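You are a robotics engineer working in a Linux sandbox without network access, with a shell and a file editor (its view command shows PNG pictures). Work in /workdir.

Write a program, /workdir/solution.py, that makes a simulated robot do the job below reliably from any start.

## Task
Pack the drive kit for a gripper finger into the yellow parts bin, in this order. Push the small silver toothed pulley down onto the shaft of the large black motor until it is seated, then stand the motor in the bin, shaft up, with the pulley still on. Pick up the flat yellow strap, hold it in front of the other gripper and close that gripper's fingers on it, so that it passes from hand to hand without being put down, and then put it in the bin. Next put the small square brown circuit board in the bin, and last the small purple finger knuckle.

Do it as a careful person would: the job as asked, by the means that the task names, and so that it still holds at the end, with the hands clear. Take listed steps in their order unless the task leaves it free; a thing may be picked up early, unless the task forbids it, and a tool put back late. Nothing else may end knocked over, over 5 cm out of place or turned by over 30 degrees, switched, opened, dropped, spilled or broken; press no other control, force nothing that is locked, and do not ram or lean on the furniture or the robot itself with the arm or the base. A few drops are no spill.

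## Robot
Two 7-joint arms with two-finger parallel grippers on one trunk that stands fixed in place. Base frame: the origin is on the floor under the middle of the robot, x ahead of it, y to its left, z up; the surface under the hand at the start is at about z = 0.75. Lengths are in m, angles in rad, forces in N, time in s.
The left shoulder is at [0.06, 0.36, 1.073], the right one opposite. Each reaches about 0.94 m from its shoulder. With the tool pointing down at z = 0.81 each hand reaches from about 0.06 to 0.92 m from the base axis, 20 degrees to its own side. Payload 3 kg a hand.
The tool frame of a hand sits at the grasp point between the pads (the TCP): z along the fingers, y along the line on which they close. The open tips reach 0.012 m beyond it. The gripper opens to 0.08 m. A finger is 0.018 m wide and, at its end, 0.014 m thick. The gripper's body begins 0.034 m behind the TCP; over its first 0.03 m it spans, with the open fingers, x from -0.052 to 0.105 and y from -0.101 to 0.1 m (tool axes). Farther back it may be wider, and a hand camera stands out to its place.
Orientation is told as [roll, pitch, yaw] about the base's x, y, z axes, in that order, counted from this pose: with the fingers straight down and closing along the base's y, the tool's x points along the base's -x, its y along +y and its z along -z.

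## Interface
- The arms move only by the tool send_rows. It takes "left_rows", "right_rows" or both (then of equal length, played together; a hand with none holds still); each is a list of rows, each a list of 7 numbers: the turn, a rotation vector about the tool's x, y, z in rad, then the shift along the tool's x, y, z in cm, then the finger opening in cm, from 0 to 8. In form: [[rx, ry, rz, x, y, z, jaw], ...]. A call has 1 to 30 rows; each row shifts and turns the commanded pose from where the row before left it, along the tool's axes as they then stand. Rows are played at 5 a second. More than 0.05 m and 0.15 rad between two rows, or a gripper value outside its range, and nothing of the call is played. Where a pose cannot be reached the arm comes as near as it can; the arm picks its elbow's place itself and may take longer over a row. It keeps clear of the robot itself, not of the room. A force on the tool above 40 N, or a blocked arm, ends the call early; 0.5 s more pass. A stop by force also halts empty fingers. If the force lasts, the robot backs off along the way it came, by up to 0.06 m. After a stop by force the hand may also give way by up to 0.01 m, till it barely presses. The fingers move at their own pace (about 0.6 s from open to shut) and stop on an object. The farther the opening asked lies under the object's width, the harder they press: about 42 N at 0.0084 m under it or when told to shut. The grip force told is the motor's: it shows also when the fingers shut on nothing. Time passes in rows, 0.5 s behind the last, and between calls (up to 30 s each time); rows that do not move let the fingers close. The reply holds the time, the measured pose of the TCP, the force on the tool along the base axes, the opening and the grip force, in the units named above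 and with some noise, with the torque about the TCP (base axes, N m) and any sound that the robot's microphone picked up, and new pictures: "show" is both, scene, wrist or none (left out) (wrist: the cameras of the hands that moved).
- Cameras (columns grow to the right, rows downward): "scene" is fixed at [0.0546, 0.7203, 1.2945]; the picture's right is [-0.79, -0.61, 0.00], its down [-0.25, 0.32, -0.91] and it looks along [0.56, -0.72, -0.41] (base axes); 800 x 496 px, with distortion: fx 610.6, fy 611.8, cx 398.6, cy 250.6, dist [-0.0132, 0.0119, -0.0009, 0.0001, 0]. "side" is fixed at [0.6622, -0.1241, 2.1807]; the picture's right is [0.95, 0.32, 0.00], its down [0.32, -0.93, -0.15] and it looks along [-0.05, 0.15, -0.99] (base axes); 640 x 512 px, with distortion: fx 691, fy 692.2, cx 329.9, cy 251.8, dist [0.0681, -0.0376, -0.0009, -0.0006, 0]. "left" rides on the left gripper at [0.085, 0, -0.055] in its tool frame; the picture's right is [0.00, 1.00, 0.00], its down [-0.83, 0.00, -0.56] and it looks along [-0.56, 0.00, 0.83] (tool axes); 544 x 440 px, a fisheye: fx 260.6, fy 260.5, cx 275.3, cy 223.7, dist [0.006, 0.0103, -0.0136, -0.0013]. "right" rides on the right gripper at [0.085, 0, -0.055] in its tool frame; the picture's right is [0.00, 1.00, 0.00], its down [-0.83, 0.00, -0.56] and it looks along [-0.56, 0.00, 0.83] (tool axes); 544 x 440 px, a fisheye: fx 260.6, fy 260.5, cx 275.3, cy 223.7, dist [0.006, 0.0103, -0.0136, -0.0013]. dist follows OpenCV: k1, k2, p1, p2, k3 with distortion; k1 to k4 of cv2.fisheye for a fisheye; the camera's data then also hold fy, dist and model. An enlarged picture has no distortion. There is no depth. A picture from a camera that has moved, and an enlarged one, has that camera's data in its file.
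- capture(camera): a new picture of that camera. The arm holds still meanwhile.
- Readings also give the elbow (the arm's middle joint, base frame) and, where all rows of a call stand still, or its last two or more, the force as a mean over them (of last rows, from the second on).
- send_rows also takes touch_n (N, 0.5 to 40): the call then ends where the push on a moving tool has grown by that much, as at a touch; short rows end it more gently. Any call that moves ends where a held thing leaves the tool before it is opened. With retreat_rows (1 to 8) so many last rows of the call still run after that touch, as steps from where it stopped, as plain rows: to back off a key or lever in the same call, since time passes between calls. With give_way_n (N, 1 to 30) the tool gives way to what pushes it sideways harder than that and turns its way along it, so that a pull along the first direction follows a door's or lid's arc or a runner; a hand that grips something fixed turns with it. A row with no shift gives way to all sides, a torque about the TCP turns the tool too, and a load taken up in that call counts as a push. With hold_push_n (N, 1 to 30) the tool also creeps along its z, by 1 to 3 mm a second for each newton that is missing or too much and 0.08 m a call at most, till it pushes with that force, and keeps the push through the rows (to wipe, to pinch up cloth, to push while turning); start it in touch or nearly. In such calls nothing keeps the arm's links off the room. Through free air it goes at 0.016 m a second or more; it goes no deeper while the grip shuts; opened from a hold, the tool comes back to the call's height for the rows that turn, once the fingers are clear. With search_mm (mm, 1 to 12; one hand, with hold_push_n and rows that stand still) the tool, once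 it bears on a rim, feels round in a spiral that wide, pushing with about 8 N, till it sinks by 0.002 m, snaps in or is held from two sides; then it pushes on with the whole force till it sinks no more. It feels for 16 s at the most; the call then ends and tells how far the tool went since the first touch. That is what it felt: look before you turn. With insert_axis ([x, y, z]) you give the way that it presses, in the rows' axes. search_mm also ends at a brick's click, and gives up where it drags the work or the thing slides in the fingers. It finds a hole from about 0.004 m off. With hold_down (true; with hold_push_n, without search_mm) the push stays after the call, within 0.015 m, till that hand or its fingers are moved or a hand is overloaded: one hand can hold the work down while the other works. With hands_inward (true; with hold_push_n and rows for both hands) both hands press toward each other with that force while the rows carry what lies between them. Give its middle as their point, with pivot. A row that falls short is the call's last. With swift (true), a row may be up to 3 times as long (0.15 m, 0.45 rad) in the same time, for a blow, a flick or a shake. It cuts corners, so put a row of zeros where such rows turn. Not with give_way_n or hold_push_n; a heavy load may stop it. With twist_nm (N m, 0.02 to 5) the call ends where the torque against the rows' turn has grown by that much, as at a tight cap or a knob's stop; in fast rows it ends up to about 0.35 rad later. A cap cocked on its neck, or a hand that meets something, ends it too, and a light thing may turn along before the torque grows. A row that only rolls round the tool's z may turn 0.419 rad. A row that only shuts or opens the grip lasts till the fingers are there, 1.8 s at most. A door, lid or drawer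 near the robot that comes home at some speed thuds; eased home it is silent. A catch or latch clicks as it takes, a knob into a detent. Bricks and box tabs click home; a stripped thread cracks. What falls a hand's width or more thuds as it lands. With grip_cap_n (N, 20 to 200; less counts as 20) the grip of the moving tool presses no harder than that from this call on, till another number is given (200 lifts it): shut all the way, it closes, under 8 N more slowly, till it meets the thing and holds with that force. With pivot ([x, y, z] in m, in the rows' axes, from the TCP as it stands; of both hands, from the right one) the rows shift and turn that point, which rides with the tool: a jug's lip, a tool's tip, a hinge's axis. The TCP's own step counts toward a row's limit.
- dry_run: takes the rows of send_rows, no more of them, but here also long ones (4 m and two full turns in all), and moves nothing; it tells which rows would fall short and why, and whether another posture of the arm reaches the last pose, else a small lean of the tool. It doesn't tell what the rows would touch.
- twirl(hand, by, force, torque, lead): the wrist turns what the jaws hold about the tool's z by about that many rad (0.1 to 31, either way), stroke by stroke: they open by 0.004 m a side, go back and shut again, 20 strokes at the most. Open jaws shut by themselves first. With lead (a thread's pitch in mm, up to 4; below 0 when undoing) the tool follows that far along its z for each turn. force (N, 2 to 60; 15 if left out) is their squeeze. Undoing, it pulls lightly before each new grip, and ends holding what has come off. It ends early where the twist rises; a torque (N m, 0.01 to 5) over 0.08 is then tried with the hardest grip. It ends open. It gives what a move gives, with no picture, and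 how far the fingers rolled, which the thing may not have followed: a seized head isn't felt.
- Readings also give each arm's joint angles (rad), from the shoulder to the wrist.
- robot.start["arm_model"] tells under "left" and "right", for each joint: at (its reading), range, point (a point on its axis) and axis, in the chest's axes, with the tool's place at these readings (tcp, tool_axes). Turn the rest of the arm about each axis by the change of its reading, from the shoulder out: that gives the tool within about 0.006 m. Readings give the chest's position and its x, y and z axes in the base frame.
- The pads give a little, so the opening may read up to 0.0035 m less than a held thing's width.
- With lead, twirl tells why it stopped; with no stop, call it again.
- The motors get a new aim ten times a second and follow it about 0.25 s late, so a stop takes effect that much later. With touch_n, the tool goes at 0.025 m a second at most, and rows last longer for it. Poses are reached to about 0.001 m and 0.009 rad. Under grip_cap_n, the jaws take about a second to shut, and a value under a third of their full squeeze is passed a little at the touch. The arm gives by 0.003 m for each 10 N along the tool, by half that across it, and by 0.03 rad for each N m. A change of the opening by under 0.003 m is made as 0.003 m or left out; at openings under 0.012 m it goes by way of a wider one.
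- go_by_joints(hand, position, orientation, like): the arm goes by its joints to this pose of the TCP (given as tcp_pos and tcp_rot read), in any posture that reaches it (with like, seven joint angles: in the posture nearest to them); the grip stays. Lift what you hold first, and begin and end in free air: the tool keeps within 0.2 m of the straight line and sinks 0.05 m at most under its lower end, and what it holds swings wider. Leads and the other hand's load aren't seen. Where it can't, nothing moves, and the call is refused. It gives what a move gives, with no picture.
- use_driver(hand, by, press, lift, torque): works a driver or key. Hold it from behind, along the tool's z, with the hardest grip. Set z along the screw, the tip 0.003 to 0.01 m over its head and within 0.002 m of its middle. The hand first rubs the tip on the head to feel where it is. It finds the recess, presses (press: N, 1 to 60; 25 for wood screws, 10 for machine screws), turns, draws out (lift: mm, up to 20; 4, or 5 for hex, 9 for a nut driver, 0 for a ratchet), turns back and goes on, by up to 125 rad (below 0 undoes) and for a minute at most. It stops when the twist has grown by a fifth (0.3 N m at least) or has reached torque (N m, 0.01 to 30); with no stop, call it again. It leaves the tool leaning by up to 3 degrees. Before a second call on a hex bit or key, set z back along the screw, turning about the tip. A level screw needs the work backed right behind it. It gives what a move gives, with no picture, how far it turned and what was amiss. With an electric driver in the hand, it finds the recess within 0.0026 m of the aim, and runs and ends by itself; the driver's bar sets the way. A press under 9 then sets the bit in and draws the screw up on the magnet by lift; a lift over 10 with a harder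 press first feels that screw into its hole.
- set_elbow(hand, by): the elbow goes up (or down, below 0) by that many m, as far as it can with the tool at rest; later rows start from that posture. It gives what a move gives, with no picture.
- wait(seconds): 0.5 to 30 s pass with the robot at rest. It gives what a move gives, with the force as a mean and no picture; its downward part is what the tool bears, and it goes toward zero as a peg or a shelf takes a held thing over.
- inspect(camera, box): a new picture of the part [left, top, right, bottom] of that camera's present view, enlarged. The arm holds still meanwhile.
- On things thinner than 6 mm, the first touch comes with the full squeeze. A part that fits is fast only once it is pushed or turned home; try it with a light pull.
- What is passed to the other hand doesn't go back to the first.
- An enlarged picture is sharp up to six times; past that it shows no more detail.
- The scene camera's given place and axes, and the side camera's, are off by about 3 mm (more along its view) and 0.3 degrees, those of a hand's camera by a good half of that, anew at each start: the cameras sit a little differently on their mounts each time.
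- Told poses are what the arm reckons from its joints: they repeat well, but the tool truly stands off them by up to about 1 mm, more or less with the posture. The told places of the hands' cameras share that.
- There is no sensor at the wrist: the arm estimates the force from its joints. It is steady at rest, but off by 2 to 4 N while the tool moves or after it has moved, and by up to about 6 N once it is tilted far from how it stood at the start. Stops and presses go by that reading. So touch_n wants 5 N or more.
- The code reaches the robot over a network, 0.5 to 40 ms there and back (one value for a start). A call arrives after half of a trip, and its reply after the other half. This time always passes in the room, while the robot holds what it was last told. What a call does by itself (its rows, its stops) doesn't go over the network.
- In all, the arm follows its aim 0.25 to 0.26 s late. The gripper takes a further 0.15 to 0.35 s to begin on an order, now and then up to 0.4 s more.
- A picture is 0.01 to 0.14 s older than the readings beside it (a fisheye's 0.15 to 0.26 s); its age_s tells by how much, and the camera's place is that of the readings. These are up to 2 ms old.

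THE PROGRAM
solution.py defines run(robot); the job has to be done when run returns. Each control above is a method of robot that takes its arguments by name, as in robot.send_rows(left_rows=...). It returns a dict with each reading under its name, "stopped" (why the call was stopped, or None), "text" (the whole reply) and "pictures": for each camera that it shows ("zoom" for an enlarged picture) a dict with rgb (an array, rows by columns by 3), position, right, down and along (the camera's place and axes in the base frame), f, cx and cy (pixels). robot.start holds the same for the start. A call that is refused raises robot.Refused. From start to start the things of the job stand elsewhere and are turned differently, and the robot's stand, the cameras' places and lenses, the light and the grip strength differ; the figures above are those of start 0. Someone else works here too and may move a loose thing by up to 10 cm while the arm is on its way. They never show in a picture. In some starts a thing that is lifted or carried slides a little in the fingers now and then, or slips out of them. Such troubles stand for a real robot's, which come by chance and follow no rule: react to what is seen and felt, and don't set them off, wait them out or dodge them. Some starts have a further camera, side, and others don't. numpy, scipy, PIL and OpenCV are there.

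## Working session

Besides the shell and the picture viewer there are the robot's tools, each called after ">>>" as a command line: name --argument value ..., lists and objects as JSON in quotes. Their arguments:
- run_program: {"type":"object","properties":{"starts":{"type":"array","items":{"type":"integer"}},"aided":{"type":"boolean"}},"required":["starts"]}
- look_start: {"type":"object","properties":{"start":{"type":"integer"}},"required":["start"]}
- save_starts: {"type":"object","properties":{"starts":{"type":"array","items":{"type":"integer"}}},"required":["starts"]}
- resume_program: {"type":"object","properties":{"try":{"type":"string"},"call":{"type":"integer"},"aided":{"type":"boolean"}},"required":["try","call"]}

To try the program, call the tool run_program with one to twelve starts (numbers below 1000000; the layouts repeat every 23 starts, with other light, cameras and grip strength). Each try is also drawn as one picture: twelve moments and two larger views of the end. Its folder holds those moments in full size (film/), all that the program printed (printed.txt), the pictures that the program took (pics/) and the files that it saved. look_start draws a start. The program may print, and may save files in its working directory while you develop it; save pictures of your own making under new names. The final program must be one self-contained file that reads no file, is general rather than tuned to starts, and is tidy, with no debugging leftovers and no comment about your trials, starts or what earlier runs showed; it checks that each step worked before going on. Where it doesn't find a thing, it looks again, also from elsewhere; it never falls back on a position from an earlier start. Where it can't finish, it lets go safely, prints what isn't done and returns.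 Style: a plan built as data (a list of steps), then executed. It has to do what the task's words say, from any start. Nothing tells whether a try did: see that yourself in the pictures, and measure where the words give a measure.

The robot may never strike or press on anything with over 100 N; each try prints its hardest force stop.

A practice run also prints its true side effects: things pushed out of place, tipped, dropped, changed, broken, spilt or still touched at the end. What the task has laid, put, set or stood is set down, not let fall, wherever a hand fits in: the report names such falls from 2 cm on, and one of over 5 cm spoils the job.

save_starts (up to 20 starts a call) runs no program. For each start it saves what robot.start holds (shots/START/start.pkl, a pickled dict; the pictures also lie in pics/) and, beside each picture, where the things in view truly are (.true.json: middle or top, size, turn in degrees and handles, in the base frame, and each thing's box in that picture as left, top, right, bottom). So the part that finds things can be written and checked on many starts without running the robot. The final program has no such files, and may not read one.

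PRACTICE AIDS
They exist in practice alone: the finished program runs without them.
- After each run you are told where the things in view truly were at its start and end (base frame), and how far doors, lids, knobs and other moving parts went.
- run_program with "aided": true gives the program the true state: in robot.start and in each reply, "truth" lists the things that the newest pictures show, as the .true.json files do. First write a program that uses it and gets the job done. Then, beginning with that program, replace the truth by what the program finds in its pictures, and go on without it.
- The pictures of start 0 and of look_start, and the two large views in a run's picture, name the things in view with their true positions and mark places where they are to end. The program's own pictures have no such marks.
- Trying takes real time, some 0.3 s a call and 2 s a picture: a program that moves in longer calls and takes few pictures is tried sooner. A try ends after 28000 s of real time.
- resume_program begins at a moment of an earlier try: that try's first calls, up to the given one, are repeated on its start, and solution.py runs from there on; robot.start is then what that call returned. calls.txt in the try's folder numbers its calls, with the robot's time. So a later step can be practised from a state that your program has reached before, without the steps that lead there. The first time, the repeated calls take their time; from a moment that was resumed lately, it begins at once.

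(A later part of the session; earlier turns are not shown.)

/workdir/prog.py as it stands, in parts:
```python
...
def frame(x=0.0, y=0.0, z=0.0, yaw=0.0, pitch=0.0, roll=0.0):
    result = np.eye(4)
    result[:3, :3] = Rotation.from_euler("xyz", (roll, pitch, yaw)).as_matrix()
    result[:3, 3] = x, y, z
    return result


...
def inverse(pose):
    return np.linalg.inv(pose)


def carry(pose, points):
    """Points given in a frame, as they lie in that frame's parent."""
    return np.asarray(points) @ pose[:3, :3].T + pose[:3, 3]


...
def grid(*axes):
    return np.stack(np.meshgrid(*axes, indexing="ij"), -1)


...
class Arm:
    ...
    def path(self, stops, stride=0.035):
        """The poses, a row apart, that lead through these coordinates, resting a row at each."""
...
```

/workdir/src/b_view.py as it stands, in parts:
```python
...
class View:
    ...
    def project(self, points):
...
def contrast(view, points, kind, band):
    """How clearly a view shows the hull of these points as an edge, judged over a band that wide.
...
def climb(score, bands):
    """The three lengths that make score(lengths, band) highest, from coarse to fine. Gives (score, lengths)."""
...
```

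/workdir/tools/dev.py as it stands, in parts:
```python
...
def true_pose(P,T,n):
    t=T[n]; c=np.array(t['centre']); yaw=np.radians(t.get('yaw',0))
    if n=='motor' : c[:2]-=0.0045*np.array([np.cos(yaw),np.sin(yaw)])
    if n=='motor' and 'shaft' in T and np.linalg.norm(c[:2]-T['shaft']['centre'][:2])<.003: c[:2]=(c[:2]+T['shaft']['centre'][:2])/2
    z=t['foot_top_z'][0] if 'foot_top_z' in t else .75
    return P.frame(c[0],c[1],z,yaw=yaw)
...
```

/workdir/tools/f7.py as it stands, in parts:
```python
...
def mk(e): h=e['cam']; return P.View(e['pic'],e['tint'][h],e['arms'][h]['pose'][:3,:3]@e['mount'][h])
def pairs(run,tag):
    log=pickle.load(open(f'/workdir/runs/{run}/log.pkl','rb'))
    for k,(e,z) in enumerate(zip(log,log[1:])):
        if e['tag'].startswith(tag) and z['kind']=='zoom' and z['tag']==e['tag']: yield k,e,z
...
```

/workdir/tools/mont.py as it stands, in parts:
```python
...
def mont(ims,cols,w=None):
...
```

```bash
cd /workdir && for f in dev mock f7 f8 f9 g2 p1 tr sl fl show ld; do echo "#### $f"; cat tools/$f.py; done; ls runs
```

```text
#### dev
"""Development harness: logs pictures with truth; optionally replaces perception by truth."""
import sys, pickle, time, importlib, traceback
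import numpy as np
sys.path.insert(0,'/workdir')
NAMES={'large stepper motor':'motor','parts bin':'bin','yellow motor strap':'strap','brown prototype board':'board','small purple finger knuckle':'knuckle','toothed pulley':'pulley','large stepper motor shaft':'shaft'}
class Spy:
    def __init__(s,robot):
        s.r=robot; s.start=robot.start; s.Refused=robot.Refused; s.truth={}; s.log=[]; s.trace=[]; s.tag=''; s.t=0; s.job=None; s.n=0; s.absorb(robot.start); s.fresh=set()
    def absorb(s,rep):
        s.fresh=set()
        for t in rep.get('truth',[]):
            if t['name'] in NAMES:
                n=NAMES[t['name']]; old=s.truth.get(n); s.truth[n]=t; s.fresh.add(n)
                held=s.job and (s.job.holder(n) or (n in('pulley','shaft') and s.job.holder('motor')))
                if old and not held and s.job and n in s.job.room.things and np.linalg.norm(np.subtract(old['centre'],t['centre']))>0.004 and np.linalg.norm(s.job.room.things[n][:2,3]-t['centre'][:2])>0.012:
                    print(f'{n} is at',t['centre'],t.get('yaw'),t.get('tilt'),'was',old['centre'])
    def __getattr__(s,name):
        f=getattr(s.r,name)
        def call(**kw):
            rep=f(**kw); s.n+=1; s.t=rep.get('time_s',s.t)
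            if rep.get('stopped') and 'as was asked' not in rep['stopped'] and 'bears again' not in rep['stopped'] or rep.get('heard') not in(None,'snap'): print((rep.get('stopped') or '')[:130],rep.get('heard') or '')
            if 'truth' in rep: s.absorb(rep)
            s.trace.append(dict(n=s.n,t=s.t,call=name,rows=len(kw.get('left_rows') or kw.get('right_rows') or []),rep={k:v for k,v in rep.items() if k not in('pictures','truth')},truth={n:s.truth[n] for n in s.fresh},loads={a.name:a.load for a in s.job.arms}))
            if rep.get('pictures'):
                k,p=list(rep['pictures'].items())[0]
                j=s.job
                s.log.append(dict(tag=s.tag,n=s.n,cam=kw.get('camera'),kind=k,pic=p,truth={n:s.truth[n] for n in s.truth},fresh=set(s.fresh),t=s.t,
                    arms={a.name:dict(pose=a.pose,load=a.load,width=a.width) for a in j.arms},things=dict(j.room.things),tint={a.name:a.tint for a in j.arms},mount={a.name:a.mount for a in j.arms}))
            return rep
        return call
def true_pose(P,T,n):
    t=T[n]; c=np.array(t['centre']); yaw=np.radians(t.get('yaw',0))
    if n=='motor' : c[:2]-=0.0045*np.array([np.cos(yaw),np.sin(yaw)])
    if n=='motor' and 'shaft' in T and np.linalg.norm(c[:2]-T['shaft']['centre'][:2])<.003: c[:2]=(c[:2]+T['shaft']['centre'][:2])/2
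    z=t['foot_top_z'][0] if 'foot_top_z' in t else .75
    return P.frame(c[0],c[1],z,yaw=yaw)
def run(robot,fake=False,until=None):
    import prog as P
    spy=Spy(robot); J=P.Job
    init=J.__init__
    def __init__(self,r): init(self,r); spy.job=self
    J.__init__=__init__
    def err(n,pose):
        if n not in spy.truth: return '?'
        t=true_pose(P,spy.truth,n); d=pose[:3,:3].T@(pose-t)[:3,3]*0+(pose-t)[:3,3]*1000; per=360/P.SYMMETRY[n] if n!='bin' else 360
        a=(np.degrees(P.yaw_of(pose)-P.yaw_of(t))+per/2)%per-per/2
        return f'{n}[{d[0]:.1f} {d[1]:.1f} {a:.0f}]'
    if fake:
        def look_at_load(self,arm,watcher=None):
            name,held=arm.load; spy.tag='load '+name
            for a in [arm]+([watcher] if watcher else []):
                w=self.view(a); self.enlarge(a,w,P.carry(arm.pose@held,P.SURFACE[name]))
            t=spy.truth[name]; c=P.carry(P.inverse(arm.pose),t['centre']); e=P.carry(held,(0,0,P.SIZE[name][2]/2))
            if np.linalg.norm(c-e)>(0.0065 if name=='motor' else 0.002): print(f'in hand',name,np.round((c-e)*1000,1),'tilt',t.get('tilt'))
        def check(self,arm,name):
            spy.tag='check '+name; w=self.view(arm); n='motor' if name=='pulley' else name
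            self.enlarge(arm,w,P.carry(self.room.things[n],P.SURFACE[n]))
            t=spy.truth[name]; print('   check',name,np.round(P.carry(P.inverse(true_pose(P,spy.truth,'shaft' if 0 else 'motor' if name=='pulley' else 'bin')),t['centre']),3),t.get('tilt'),t['foot_top_z'])
        J.look_at_load,J.check=look_at_load,check
    for m in ('look','look_at_load','survey','check'):
        def wrap(f,m=m):
            def g(self,*a,**k):
                old=spy.tag; spy.tag={'look':lambda:'look '+a[1],'check':lambda:'check '+a[1],'look_at_load':lambda:'load '+a[0].load[0]}.get(m,lambda:m)()
                try:
                    r=f(self,*a,**k)
                    if spy.truth and m=='survey': print('   survey',*[err(n,p) for n,p in self.room.things.items()])
                    if spy.truth and m=='look' and a[1]!='bin': print('      ',a[0].name,err(a[1],self.room.things[a[1]]))
                    return r
                finally: spy.tag=old
            return g
        setattr(J,m,wrap(getattr(J,m)))
    if until: del P.PLAN[until:]
    import builtins; full=open('full.txt','w',buffering=1)
    def pr(*a,**k):
        t=' '.join(map(str,a)); full.write(f'[{spy.t:.0f}s #{spy.n}] {t}\n')
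        if not t.startswith(('done','   survey','      ','   check')): builtins.print(f'#{spy.n}',t.strip())
    P.print=pr; globals()['print']=pr
    t0=time.time(); c0=time.process_time()
    try: P.run(spy)
    except Exception: traceback.print_exc(file=sys.stdout)
    finally:
        pickle.dump(spy.log,open('log.pkl','wb')); pickle.dump(spy.trace,open('trace.pkl','wb')); print(f'sim {spy.t:.0f}s real {time.time()-t0:.0f}s cpu {time.process_time()-c0:.0f}s calls {spy.n}')
#### mock
"""Kinematic mock: runs the plan on every layout with true places and a shifted real obstacle map."""
import sys; sys.path.insert(0,'/workdir/tools')
from ld import *
from summ import truth
import warnings; warnings.simplefilter('ignore')
import os, io, contextlib, traceback
from scipy import ndimage
Rot=P.Rotation
if not os.path.exists('/workdir/v/gap.npy'):
    V,T=survey('010_start107')
    class R: start=pickle.load(open('/workdir/shots/0/start.pkl','rb'))
    j=P.Job(R); j.find_all(V); j.room.map_obstacles(V); np.save('/workdir/v/gap.npy',j.room.gap)
GAP=np.load('/workdir/v/gap.npy')
class Mock:
    class Refused(Exception): pass
    def __init__(s,st):
        s.start=st; s.a={n:P.Arm(n,st) for n in('left','right')}; s.t=0; s.job=None; s.minc=1; s.calls=0; s.w={'left':.08,'right':.08}
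    def reply(s,**k):
        r=dict(stopped=None,text='',time_s=s.t,**k)
        for n,a in s.a.items():
            r[n+'_tcp_pos']=a.pose[:3,3]; r[n+'_tcp_rot']=Rot.from_matrix((a.pose@P.FINGERS_DOWN)[:3,:3]).as_euler('xyz'); r[n+'_joint angles']=a.joints; r[n+'_grip_width']=s.w[n]; r[n+'_force']=[0,0,0]
        return r
    def send_rows(s,left_rows=None,right_rows=None,**kw):
        s.calls+=1; out={}
        for n,rows in(('left',left_rows),('right',right_rows)):
            if not rows: continue
            a=s.a[n]; assert len(rows)<=30
            for r in rows:
                assert np.linalg.norm(r[:3])<=.15 and np.linalg.norm(r[3:6])<=5 and 0<=r[6]<=8,r
                S=np.eye(4); S[:3,:3]=Rot.from_rotvec(r[:3]).as_matrix(); S[:3,3]=np.array(r[3:6])/100
                a.pose=a.pose@S; q,ok=a.solve(a.joints[None],a.pose[None],4); a.joints=q[0]
                if not ok[0]: print('  !! unreachable',n,np.round(a.pose[:3,3],3),np.round(a.joints,2))
                s.t+=.2
            if 'search_mm' in kw: a.pose=P.raised(a.pose,-.019); out['heard']='snap'
            s.w[n]=r[6]/100 if r[6] else (s.w[n] if s.job.arms[n=='right'].load else s.expect-.001)
        s.t+=.5
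        return s.reply(**out)
    def go_by_joints(s,hand,position,orientation,like):
        a=s.a[hand]; a.joints=np.array(like); a.pose=a.forward(a.joints[None])[2][0]; print('  reset',hand); return s.reply()
def trial(layout,seed=None,verbose=False):
    T=truth(layout); T={dev.NAMES[k]:v for k,v in T.items() if k in dev.NAMES}|{'head':T['camera head']}
    shift=np.array(T['head']['centre'][:2])-(.793,-.314)
    things={n:dev.true_pose(P,T,n) for n in P.SIZE if n in T}; things['pulley']=P.frame(.630+shift[0],-.150+shift[1],.75)
    m=Mock(pickle.load(open(f'/workdir/shots/{layout}/start.pkl','rb')))
    gap=ndimage.shift(GAP,(shift[0]/.008,shift[1]/.008,0),order=1,mode='nearest')
    note=''
    if seed is not None:
        rng=np.random.default_rng(seed); room=P.Room(); room.gap=gap; room.things=things
        for _ in range(100):
            n=rng.choice(['motor','pulley','strap','board','knuckle']); a=rng.uniform(0,6.3); d=rng.uniform(.04,.1)
            new=P.frame(d*np.cos(a),d*np.sin(a))@things[n]@P.frame(yaw=rng.uniform(-.5,.5))
            if room.distance(P.carry(new,P.SURFACE[n]),(n,)).min()>.03 and not room.in_bin(new) and new[0,3]>.42+shift[0]+.0: things[n]=new; note=f'moved {n} to {np.round(new[:2,3],3)}'; break
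    class J(P.Job):
        def __init__(s,r): super().__init__(r); m.job=s
        def survey(s):
            x,y,z,*_=P.SURVEY[-1]
            s.play({a:a.path([a.coordinates(P.tool(x,a.side*y,z))]) for a in s.arms}); s.room.things=dict(things); s.room.gap=gap
        def look(s,*a): pass
        def look_at_load(s,*a): pass
        def check(s,arm,name):
            if name!='pulley':
                L=P.inverse(s.room.things['bin'])@s.room.things[name]; print(f'  {name} {arm.name[0]} ({L[0,3]*1000:.0f},{L[1,3]*1000:.0f}) f{s.fall*1000:.0f}',end=';')
        def let_go(s,arm,o):
            if arm.load: s.fall=P.carry(arm.pose@arm.load[1],P.SURFACE[arm.load[0]])[:,2].min()-.754
            super().let_go(arm,o)
        def shut_on(s,arm,grip):
            m.expect=grip.width
            if grip.pose[2,3]>.011:
                c=s.room.clearance([arm.pose],P.hand_points(grip.opening),(grip.name,))[0]
                if c<.008 or grip.style[3]: print(f'  [{grip.name} clear {c*1000:.0f} pitch {np.degrees(grip.style[3]):.0f}]',end='')
            return super().shut_on(arm,grip)
        def bring_near(s,name,*a): print('  RELAY',name,end=''); super().bring_near(name,*a)
    old=P.Job; P.Job=J; buf=io.StringIO(); t0=time.time()
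    try:
        with contextlib.redirect_stdout(buf):
            try: P.run(m)
            except Exception: traceback.print_exc(file=sys.stdout)
    finally: P.Job=old
    txt=' '.join(l.split('done:')[0].split('push None')[0] if not l.startswith('NOT') else 'NOT DONE' for l in buf.getvalue().splitlines())
    print(layout,note,f'{m.t:.0f}s cpu {time.time()-t0:.0f}s',' '.join(txt.split())[:420],flush=True)
if __name__=='__main__':
    seed=int(sys.argv[1])
    for l in map(int,sys.argv[2:]): trial(l,None if seed<0 else seed*100+l)
#### f7
import sys; sys.path.insert(0,'/workdir/tools')
from ld import *
np.set_printoptions(suppress=True,precision=1,linewidth=170)
def mk(e): h=e['cam']; return P.View(e['pic'],e['tint'][h],e['arms'][h]['pose'][:3,:3]@e['mount'][h])
def pairs(run,tag):
    log=pickle.load(open(f'/workdir/runs/{run}/log.pkl','rb'))
    for k,(e,z) in enumerate(zip(log,log[1:])):
        if e['tag'].startswith(tag) and z['kind']=='zoom' and z['tag']==e['tag']: yield k,e,z
if __name__=='__main__':
  for run in sys.argv[1:]:
    o={'left':[],'right':[]}
    for k,e,z in pairs(run,'look'):
        n=e['tag'].split()[1]; t=dev.true_pose(P,z['truth'],n); h=e['cam']; R=e['arms'][h]['pose'][:3,:3]
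        f,p=P.refine_standing(n,[mk(z)],t,bands=(.003,.002,.0007))
        if f>.4: o[h].append(f"{n[:2]}{(R.T@(p-t)[:3,3])[:2]*1000}")
    for h in o: print(run[9:],h[0],e['mount'][h]*1000,*o[h])
#### f8
import sys; sys.path.insert(0,'/workdir/tools')
from f7 import *
from scipy import optimize
c=P.circle
def rect(x,y,zs): return P.grid((-x,x),(-y,y),zs).reshape(-1,3)
EDGES={'pulley':[c(.00885,.016),c(.0042,.016)],'motor':[P.MOTOR_PLATE-(0,0,.0015),c(.00885,.068)],
 'strap':[rect(.047,.009,(0,.004))],'board':[rect(.017,.020,(.0022,.004))],'knuckle':[P.OUTLINES['knuckle'][0][0],c(.0037,.012,.009),c(.0037,.012,-.009)]}
def fit(n,v,pose,held,wx=0):
    piv=P.frame(z=.008)
    H=lambda u:piv@P.frame(u[0],0,u[1],pitch=u[2]/.02)@P.inverse(piv)@held
    sc=lambda u,band:np.mean([P.contrast(v,P.carry(pose@H(u),p),None,band)[0].mean() for p in EDGES[n]])-wx*(u[0]/.001)**2
    G=P.grid((-.0015,0,.0015),np.arange(-.002,.0061,.001),np.arange(-.002,.0021,.001)).reshape(-1,3)
    s=[sc(u,.001) for u in G]; R=[]
    for i in np.argsort(s)[-3:]:
        f,u=P.climb(lambda u,b:sc(u+G[i],b),(.001,.0004)); R.append((f,u+G[i]))
    f,u=max(R,key=lambda r:r[0]); return f,H(u),u
if __name__=='__main__':
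  ims=[]; E={}
  for run in sys.argv[2:]:
    for k,e,z in pairs(run,'load'):
        n=e['tag'].split()[1]; h=e['cam']
        if n not in sys.argv[1] or not e['arms'][h]['load']: continue
        pose=e['arms'][h]['pose']; held=e['arms'][h]['load'][1]; t=z['truth'][n]; v=mk(z); mid=(0,0,P.SIZE[n][2]/2); cc=np.array(t['centre'])
        if n=='motor': cc=P.carry(dev.true_pose(P,z['truth'],n),mid)
        tr=P.carry(P.inverse(pose),cc)
        f,H,u=fit(n,v,pose,held,.002); err=(P.carry(H,mid)-tr)*1000; tilt=np.degrees(np.arccos((pose@H)[2,2]))
        E.setdefault(n,[]).append((err[0],err[2],tilt-t.get('tilt',0),f))
        im=z['pic']['rgb'][...,::-1].copy()
        for p in EDGES[n]: cv2.polylines(im,[cv2.convexHull(v.project(P.carry(pose@H,p)).astype(np.int32))],True,(0,255,0),1)
        cv2.putText(im,f'{run[9:]} {err[0]:.1f} {err[2]:.1f} {tilt-t.get("tilt",0):.0f} {f:.2f}',(5,30),0,1,(0,0,255),2); ims.append((-abs(err[[0,2]]).max(),im))
  for n,a in E.items(): a=np.array(a); print(n,len(a),'mean',a.mean(0),'sd',a.std(0),'max',abs(a).max(0),'minfit %.2f'%a[:,3].min())
  ims.sort(key=lambda i:i[0]); cv2.imwrite('v/a.png',mont([i[1] for i in ims[:10]],5,1700))
#### f9
import sys; sys.path.insert(0,'/workdir/tools')
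from f7 import *
ims=[]
for run in('013_start46','013_start55'):
  for k,e,z in pairs(run,'look'):
    n=e['tag'].split()[1]
    if n in('strap','knuckle','pulley'):
        v=mk(z); f,p=P.refine_standing(n,[v],dev.true_pose(P,z['truth'],n),bands=(.003,.002,.0007))
        L=.05 if n=='strap' else .02
        g=P.grid(np.arange(-.012,.012,.0001),np.arange(-L,L,.0001),[P.SIZE[n][2]])[:,:,0][...,[1,0,2]]
        px=v.project(P.carry(p,g)).astype(np.float32); im=cv2.remap(z['pic']['rgb'][...,::-1].copy(),px[...,0],px[...,1],cv2.INTER_CUBIC)
        for x in range(0,im.shape[1],50): cv2.line(im,(x,0),(x,15 if x%100 else 30),(0,0,255),1)
        ims.append(im)
S=[i for i in ims if i.shape[1]>900]; O=[i for i in ims if i.shape[1]<900]
cv2.imwrite('v/a.png',mont(S+[np.hstack(O[:3])[:,:1200],np.hstack(O[3:])],1))
#### g2
import sys; sys.path.insert(0,'/workdir'); sys.path.insert(0,'/workdir/tools')
import prog as P, numpy as np, pickle, cv2
from mont import mont
np.set_printoptions(suppress=True,precision=1)
def run(robot,name='board',hand=0,per=np.pi/2,TR=(((28,),.007,.005,200),((28,),.011,.005,20),((27,-27),0,.005,200),((27,-27),0,.005,20),((20,-20),0,.007,20),((-27,),-.011,.005,20),((20,),.011,.005,20))):
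    st=pickle.load(open('/workdir/shots/22/start.pkl','rb'))
    class R: start=st
    j=P.Job(R); j.robot=robot; j.note(robot.start); a=j.arms[hand]; a.jaw=0.0; ims=[]
    robot.capture(camera=a.name); y0=P.yaw_of(a.pose@P.FINGERS_DOWN)
    def truth():
        r=robot.wait(seconds=.5); j.note(r); t=[t for t in r['truth'] if name in t['name']][0]; return t,P.carry(P.inverse(a.pose),t['centre'])*1000
    for degs,shift,press,cap in TR:
        j.set_jaw(a,.052); t,_=truth(); y=np.radians(t['yaw']); y=y0+(y-y0+per/2)%per-per/2
        g=P.frame(*t['centre'][:2],.75,yaw=y)@P.tool(-shift,0,.012); j.move(a,P.raised(g,.015)); j.lower(a,g); a.jaw=0.; j.play({a:[a.pose]},grip_cap_n=cap); t,c0=truth(); g=a.pose; o=[]
        for deg in degs:
            corner=P.frame(-np.sign(deg)*.009,0,.012); e=g@corner@P.frame(pitch=np.radians(deg))@P.inverse(corner)
            j.move(a,P.raised(g,.003),P.raised(e,.003),P.raised(e,-press)); t,c1=truth(); o+=['|',c1,t.get('tilt'),a.force]
        j.move(a,P.raised(e,.005),P.raised(g,.03),grip_cap_n=200); t,c=truth()
        print(degs,shift,press,cap,*o,'up',c,'tilt',t.get('tilt'),a.width)
        j.move(a,P.raised(g,.003))
#### p1
import sys; sys.path.insert(0,'/workdir/tools')
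from ld import *
import itertools
room=P.Room(); room.things['bin']=P.frame()
cells=P.grid(np.arange(-.25,.25,.001),np.arange(-.25,.25,.001),[0.])
spots=P.grid(np.arange(-.06,.03,.003),np.arange(-.09,.02,.004),[0.]).reshape(-1,3)
for label,opening,c in(('board',.043,(-.011,0,.0058)),('knuckle',.023,(0,0,.008))):
  S=P.hand_points(opening); S=S[S[:,2]>-.17]
  for motor in((-.03,-.012),(.03,-.012),(.034,-.004)):
    room.things['motor']=P.frame(*motor,.004)
    for margin in(.008,.005):
        relief=room.bin_relief(cells,margin); best=[]
        for pitch,roll in itertools.product(range(0,37,6),range(-20,21,5)):
            T=P.tool(pitch=np.radians(pitch),roll=np.radians(roll)); pts=P.carry(T,S)
            idx=((spots[:,None,:2]+pts[:,:2]+.25)/.001).round().astype(int)
            z=(relief[idx[...,0],idx[...,1],0]-pts[:,2]).max(1)+P.carry(T,c)[2]-.004-(.002 if label=='board' else .006); i=z.argmin(); best.append((round(z[i]*1000),pitch,roll,*np.round(spots[i,:2]*1000).astype(int).tolist()))
        print(label,motor,margin,sorted(best)[:3])
#### tr
"""tr.py run from to [thing]: trace of calls"""
import sys; sys.path.insert(0,'/workdir/tools')
from ld import *
np.set_printoptions(suppress=True,precision=1,linewidth=170)
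def pose(r,h): return P.tool(*r[h+'_tcp_pos'],*r[h+'_tcp_rot'][::-1])
if __name__=='__main__':
  T=pickle.load(open(f'/workdir/runs/{sys.argv[1]}/trace.pkl','rb')); a,b=map(int,sys.argv[2:4]); n=sys.argv[4]; h={'l':'left','r':'right'}[sys.argv[5]]
  for e in T[a-1:b]:
    r=e['rep']
    if h+'_tcp_pos' not in r: continue
    t=e['truth'].get(n); p=pose(r,h)
    print(e['n'],round(e['t']),e['call'][:4],e['rows'],np.round(p[:3,3]*1000,1),'w',round(r[h+'_grip_width']*1000,1),'g',r[h+'_grasp_force'],'F',r[h+'_force'],*((P.carry(P.inverse(p),t['centre'])*1000,t['centre'],t.get('tilt')) if t else()),(r['stopped'] or '')[:70],r.get('heard') or '')
#### sl
"""slides of held things per run"""
import sys; sys.path.insert(0,'/workdir/tools')
from tr import *
for run in sys.argv[1:]:
    T=pickle.load(open(f'/workdir/runs/{run}/trace.pkl','rb')); last={}; out=[]
    for e in T:
        r=e['rep']
        for h,l in e['loads'].items():
            if not l: last.pop(h,None); continue
            if h+'_tcp_pos' in r and l[0] in e['truth']:
                p=pose(r,h); c=P.carry(P.inverse(p),e['truth'][l[0]]['centre'])*1000
                if h not in last: last[h]=c,e['t'],p[2,3]; out.append(f"\n   {l[0]} {h[0]} g{r[h+'_grasp_force']:.0f} #{e['n']} {c}")
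                elif np.linalg.norm(c-last[h][0])>1.3: out.append(f"| #{e['n']} +{e['t']-last[h][1]:.0f}s {c-last[h][0]}"); last[h]=c,*last[h][1:]
    print(run,*out)
#### fl
"""falls at release in the bin"""
import sys; sys.path.insert(0,'/workdir/tools')
from tr import *
for run in sys.argv[1:]:
    T=pickle.load(open(f'/workdir/runs/{run}/trace.pkl','rb')); out=[]
    for a,b,c in zip(T,T[1:],T[2:]):
        for h,l in a['loads'].items():
            if l and not b['loads'][h] and l[0] in a['truth'] and l[0] in c['truth'] and l[0] not in('motor','pulley') and h+'_tcp_pos' in a['rep']:
                t0,t1=a['truth'][l[0]],c['truth'][l[0]]
                if t0['centre'][2]<.83: out.append(f"{l[0]}: low {t0['foot_top_z'][0]*1000-754:.0f} rest {t1['foot_top_z'][0]*1000-754:.0f} centre drop {(t0['centre'][2]-t1['centre'][2])*1000:.0f} tcp {a['rep'][h+'_tcp_pos'][2]*1000-754:.0f} tilt {t0.get('tilt')};")
    print(run,*out)
#### show
"""show.py OUT COLS WIDTH TAGPREFIX KIND runs..."""
import sys; sys.path.insert(0,'/workdir/tools')
from ld import *
out,cols,w,tag,kind=sys.argv[1:6]; ims=[]
for r in sys.argv[6:]:
    for i,e in enumerate(pickle.load(open(f'/workdir/runs/{r}/log.pkl','rb'))):
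        if any(e['tag'].startswith(t) for t in tag.split(',')) and (kind=='all' or (e['kind']=='zoom')==(kind=='zoom')):
            im=np.ascontiguousarray(e['pic']['rgb'][...,::-1]); s=440/im.shape[0]; im=cv2.resize(im,None,fx=s,fy=s,interpolation=cv2.INTER_AREA)
            cv2.putText(im,f"{r[4:]} {i} {e['tag']} {e['cam'][0]}",(3,20),0,0.7,(0,0,255),2); ims.append(im)
print(len(ims)); cv2.imwrite(out,mont(ims,int(cols),int(w)))
#### ld
import sys; sys.path.insert(0,'/workdir'); sys.path.insert(0,'/workdir/tools')
import prog as P, numpy as np, pickle, time, cv2, dev, glob
from mont import mont
def survey(run):
    log=pickle.load(open(f'/workdir/runs/{run}/log.pkl','rb'))
    if isinstance(log[0],tuple):
        T={}
        for t,r in log:
            for x in r.get('truth',[]):
                if x['name'] in dev.NAMES: T[dev.NAMES[x['name']]]=x
        return [P.View(list(r['pictures'].values())[0]) for t,r in log if t=='survey'],T
    E=[e for e in log if e['kind']!='zoom'][:16]
    T=dict(E[-1]['truth'])
    for e in log:
        if 'pulley' in e['truth'] and 'pulley' not in T: T['pulley']=e['truth']['pulley']
    return [P.View(e['pic']) for e in E],T
003_start4
004_start4
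005_start4
006_start4
007_start4
008_start100
008_start101
008_start102
008_start103
008_start104
008_start105
009_start106
009_start107
010_start107
011_start107
012_start50
012_start51
013_start46
013_start49
013_start52
013_start54
013_start55
013_start61
013_start63
013_start68
014_start68
015_start68
016_start68
017_start68
```

View /workdir/v/a.png

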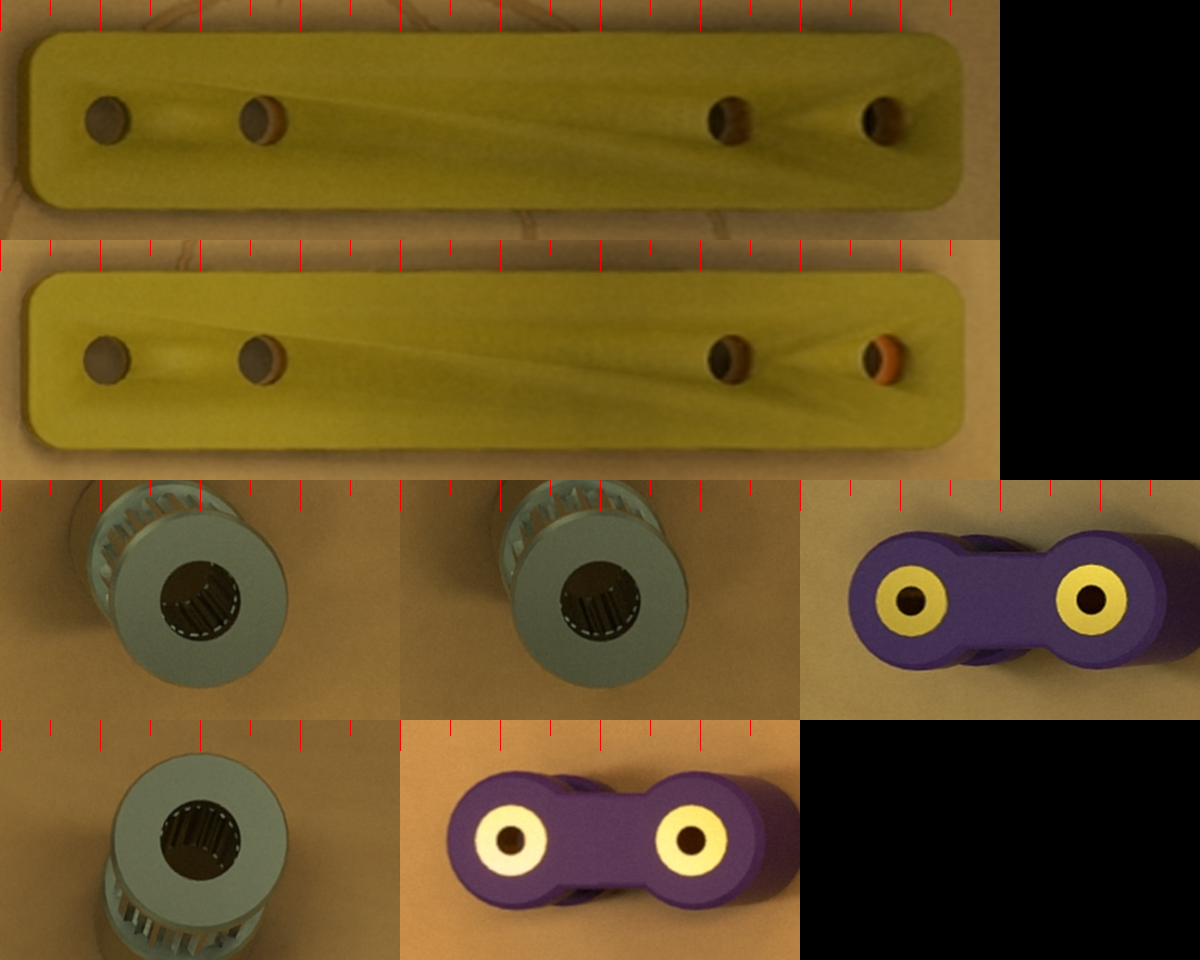

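```bash
cd /workdir && python tools/show.py v/b.png 6 1800 load zoom 013_start46 013_start55; ls runs/013_start46 runs/013_start46/film; cat runs/013_start46/full.txt
```

```text
26
runs/013_start46:
calls.txt
film
film.png
full.txt
log.pkl
pics
printed.txt
solution.py
trace.pkl

runs/013_start46/film:
00_0s.png
01_22s.png
02_43s.png
03_76s.png
04_99s.png
05_125s.png
06_159s.png
07_202s.png
08_258s.png
09_327s.png
10_413s.png
11_501s.png
[44s #41]    survey bin[-1.1 -0.4 -0] motor[-2.8 -0.9 -2] ? strap[-1.7 -1.1 1] board[-1.6 -1.7 -1] knuckle[-0.4 0.8 3]
[44s #41] done: survey the bench
[66s #46]        right pulley[-1.2 2.1 2]
[79s #52] stopped in row 6 (right hand): the held thing left the tool; the commanded pose is now the measured one 
[79s #52] seat the pulley on the motor's shaft: the pulley slipped out of the right hand
[127s #93]    survey bin[-1.3 -0.4 -0] motor[-2.8 -0.7 -2] pulley[-1.7 -1.2 1] strap[-1.9 -1.2 1] board[-1.7 -1.5 -0] knuckle[-0.2 0.8 0]
[149s #99]        right pulley[-1.2 1.9 3]
[167s #112]        right motor[0.3 1.5 0]
[180s #119] push snap -0.001
[184s #124]    check pulley [0.   0.   0.06] 0 [0.802, 0.818]
[184s #124] done: seat the pulley on the motor's shaft
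[200s #130]        left motor[1.2 0.1 -0]
[236s #154]    check motor [-0.024 -0.012  0.029] 0 [0.754, 0.805]
[236s #154] done: stand the motor in the bin
[248s #159]        right strap[-1.9 0.9 0]
[309s #186] done: pass the strap from hand to hand
[334s #202]    check strap [ 0.007 -0.062  0.006] 180 [0.754, 0.758]
[334s #202] done: put the strap in the bin
[347s #207]        right board[-2.1 1.4 -0]
[361s #216] in hand board [-2.1  1.7 -0.3] tilt 0
[397s #227]        left board[-0.3 0.9 -0]
[428s #243] in hand board [-1.1  1.4  2.6] tilt 18
[446s #253]    check board [ 0.036 -0.05   0.01 ] 12 [0.754, 0.766]
[446s #253] done: put the circuit board in the bin
[455s #257]        left knuckle[1.3 0.4 1]
[497s #282]    check knuckle [ 0.04  -0.028  0.012] 23 [0.754, 0.771]
[497s #282] done: put the knuckle in the bin
[501s #283] sim 501s real 671s cpu 79s calls 283
```

View /workdir/v/b.png

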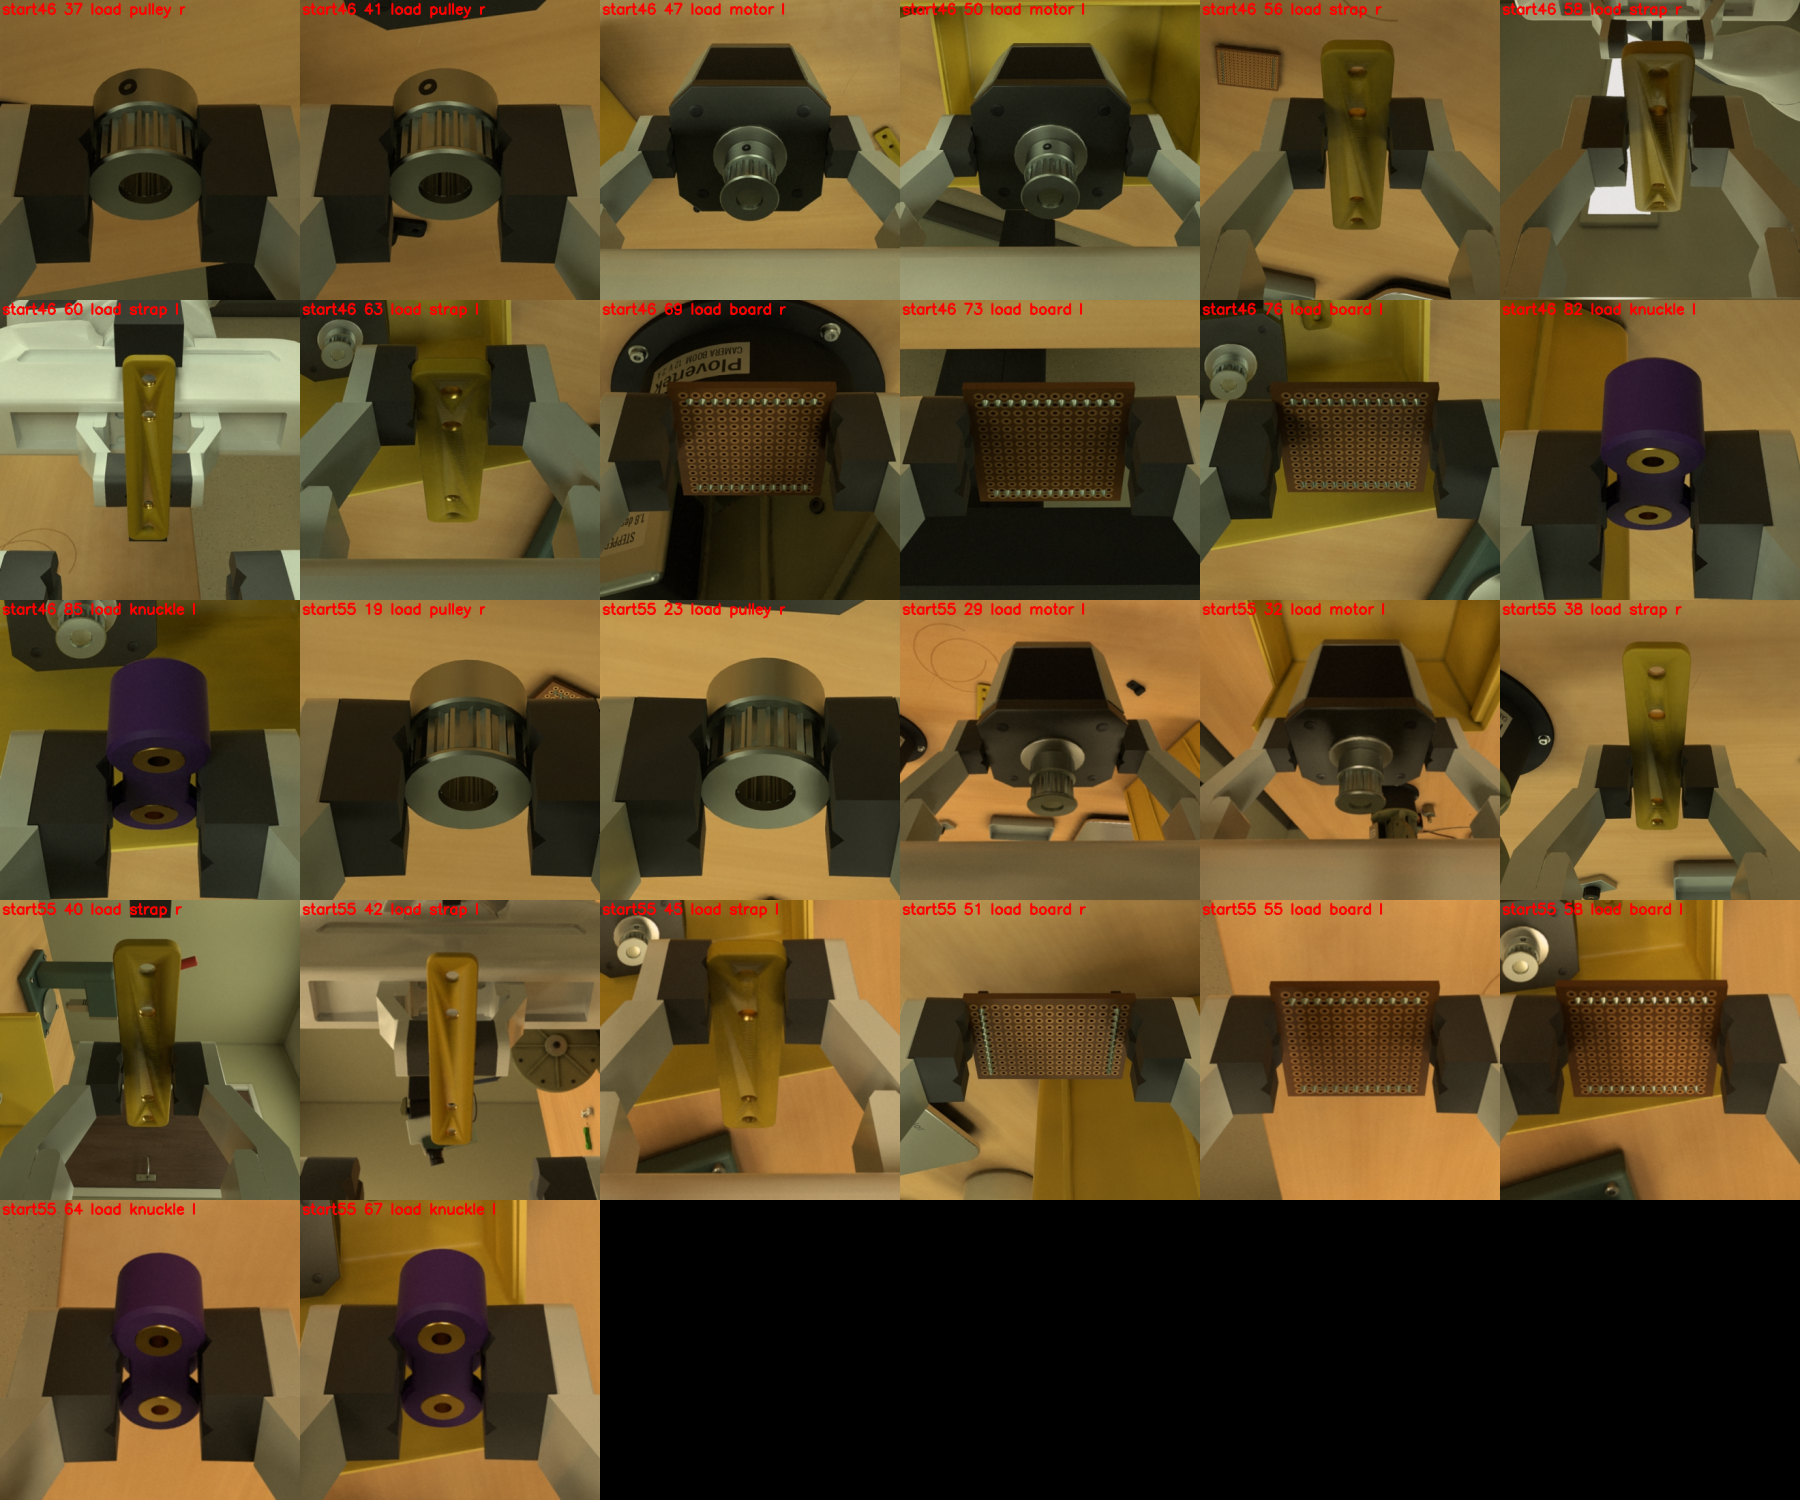

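```bash
cd /workdir && cat > tools/f8.py <<'EOF'
import sys; sys.path.insert(0,'/workdir/tools')
from f7 import *
from scipy import optimize
c=P.circle
def rect(x,y,zs): return P.grid((-x,x),(-y,y),zs).reshape(-1,3)
def slab(x,y,r,zs): return np.vstack([c(r,z)+(sx*(x-r),sy*(y-r),0) for sx in(-1,1) for sy in(-1,1) for z in zs])
EDGES={'pulley':[c(.00875,.016),c(.0040,.016),np.vstack([c(.00875,.016),c(.00875,0)])],'motor':[P.MOTOR_PLATE-(0,0,.0015),c(.00885,.068)],
 'strap':[slab(.047,.009,.004,(0,.004))]*2+[c(.0023,.004,x) for x in(-.039,-.0234,.0234,.039)],'board':[rect(.017,.020,(.0022,.004))],'knuckle':[P.OUTLINES['knuckle'][0][0],c(.0036,.012,.009),c(.0036,.012,-.009)]}
def centred(n,held):
    # thing frame in tool: make one of its axes the tool's y, centre it
    R=held[:3,:3]; mid=P.carry(held,(0,0,P.SIZE[n][2]/2)); z=R[:,2]*(1,0,1); z/=np.linalg.norm(z)
    y=np.array([0,1.,0]); 
    opts=[np.column_stack([np.cross(s*y,z),s*y,z]) for s in(1,-1)]+[np.column_stack([s*y,np.cross(z,s*y),z]) for s in(1,-1)]
    Q=max(opts,key=lambda q:np.trace(q.T@R)); H=np.eye(4); H[:3,:3]=Q; H[:3,3]=mid*(1,0,1)-z*P.SIZE[n][2]/2
    if n=='strap' and z[2]>0: H=H@P.frame(z=.004,roll=np.pi)
    return H
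def fit(n,v,pose,held,wx=0):
    piv=P.frame(z=.008); L=max(.02,P.SIZE[n][0]/2)
    H=lambda u:piv@P.frame(u[0],0,u[1],pitch=u[2]/L)@P.inverse(piv)@held
    sc=lambda u,band:np.mean([P.contrast(v,P.carry(pose@H(u),p),None,band)[0].mean() for p in EDGES[n]])-wx*(u[0]/.001)**2
    G=P.grid((-.0015,0,.0015),np.arange(-.002,.0061,.001),np.arange(-.002,.0021,.001)).reshape(-1,3)
    s=[sc(u,.001) for u in G]; R=[]
    for i in np.argsort(s)[-3:]:
        f,u=P.climb(lambda u,b:sc(u+G[i],b),(.001,.0004)); R.append((f,u+G[i]))
    f,u=max(R,key=lambda r:r[0]); return f,H(u),u
if __name__=='__main__':
  ims=[]; E={}
  for run in sys.argv[2:]:
    for k,e,z in pairs(run,'load'):
        n=e['tag'].split()[1]; h=e['cam']
        if n not in sys.argv[1] or not e['arms'][h]['load']: continue
        pose=e['arms'][h]['pose']; held=centred(n,e['arms'][h]['load'][1]); t=z['truth'][n]; v=mk(z); mid=(0,0,P.SIZE[n][2]/2); cc=np.array(t['centre'])
        if n=='motor': cc=P.carry(dev.true_pose(P,z['truth'],n),mid)
        tr=P.carry(P.inverse(pose),cc)
        f,H,u=fit(n,v,pose,held,.002); err=(P.carry(H,mid)-tr)*1000; tilt=np.degrees(np.arccos((pose@H)[2,2])); tt=t.get('tilt',0)
        dt=min(tilt-tt,180-tilt-tt,key=abs)
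        E.setdefault(n,[]).append((err[0],err[1],err[2],dt,f))
        im=z['pic']['rgb'][...,::-1].copy()
        for p in EDGES[n]: cv2.polylines(im,[cv2.convexHull(v.project(P.carry(pose@H,p)).astype(np.int32))],True,(0,255,0),1)
        cv2.putText(im,f'{run[9:]} {err[0]:.1f} {err[2]:.1f} {dt:.0f} {f:.2f}',(5,30),0,1,(0,0,255),2); ims.append((-abs(err[[0,2]]).max(),im))
  for n,a in E.items(): a=np.array(a); print(n,len(a),'mean',a.mean(0),'sd',a.std(0),'max',abs(a).max(0),'minfit %.2f'%a[:,4].min())
  ims.sort(key=lambda i:i[0]); cv2.imwrite('v/a.png',mont([i[1] for i in ims[:10]],5,1700))
EOF
RUNS=$(cd runs; ls -d 012_* 013_*); time python tools/f8.py pulley,strap,board,knuckle,motor $RUNS
```

```text
Traceback (most recent call last):
  File "/workdir/tools/f8.py", line 32, in <module>
    pose=e['arms'][h]['pose']; held=centred(n,e['arms'][h]['load'][1]); t=z['truth'][n]; v=mk(z); mid=(0,0,P.SIZE[n][2]/2); cc=np.array(t['centre'])
                                                                                           ~~^^^
  File "/workdir/tools/f7.py", line 4, in mk
    def mk(e): h=e['cam']; return P.View(e['pic'],e['tint'][h],e['arms'][h]['pose'][:3,:3]@e['mount'][h])
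                                                                                           ~^^^^^^^^^
KeyError: 'mount'

real	0m0.532s
user	0m0.543s
sys	0m0.085s
```

```bash
cd /workdir && RUNS=$(cd runs; ls -d 013_*); time python tools/f8.py pulley,strap,board,knuckle,motor $RUNS
```

```text
pulley 16 mean [-0.8 -0.1  0.4  0.7  0.6] sd [1.3 0.5 0.7 0.3 0.2] max [3.6 1.  1.5 1.4 0.9] minfit 0.35
motor 19 mean [ 2.2  0.1 -0.5  1.3  0.5] sd [1.7 0.4 1.1 1.4 0.1] max [4.4 0.8 2.3 5.3 0.6] minfit 0.33
strap 24 mean [-0.8  0.1  0.8  0.5  0.6] sd [1.2 0.5 1.7 0.9 0.1] max [3.  1.4 4.4 4.2 0.8] minfit 0.35
board 18 mean [-0.3 -0.2  0.5  0.8  0.7] sd [2.4 0.5 2.2 1.1 0.1] max [4.5 0.9 4.2 2.9 0.8] minfit 0.66
knuckle 14 mean [-1.5 -0.4  0.7  0.4  0.7] sd [1.3 0.5 1.  0.5 0.2] max [3.7 1.5 2.3 1.6 1. ] minfit 0.50
real	0m34.747s
user	0m34.526s
sys	0m0.388s
```

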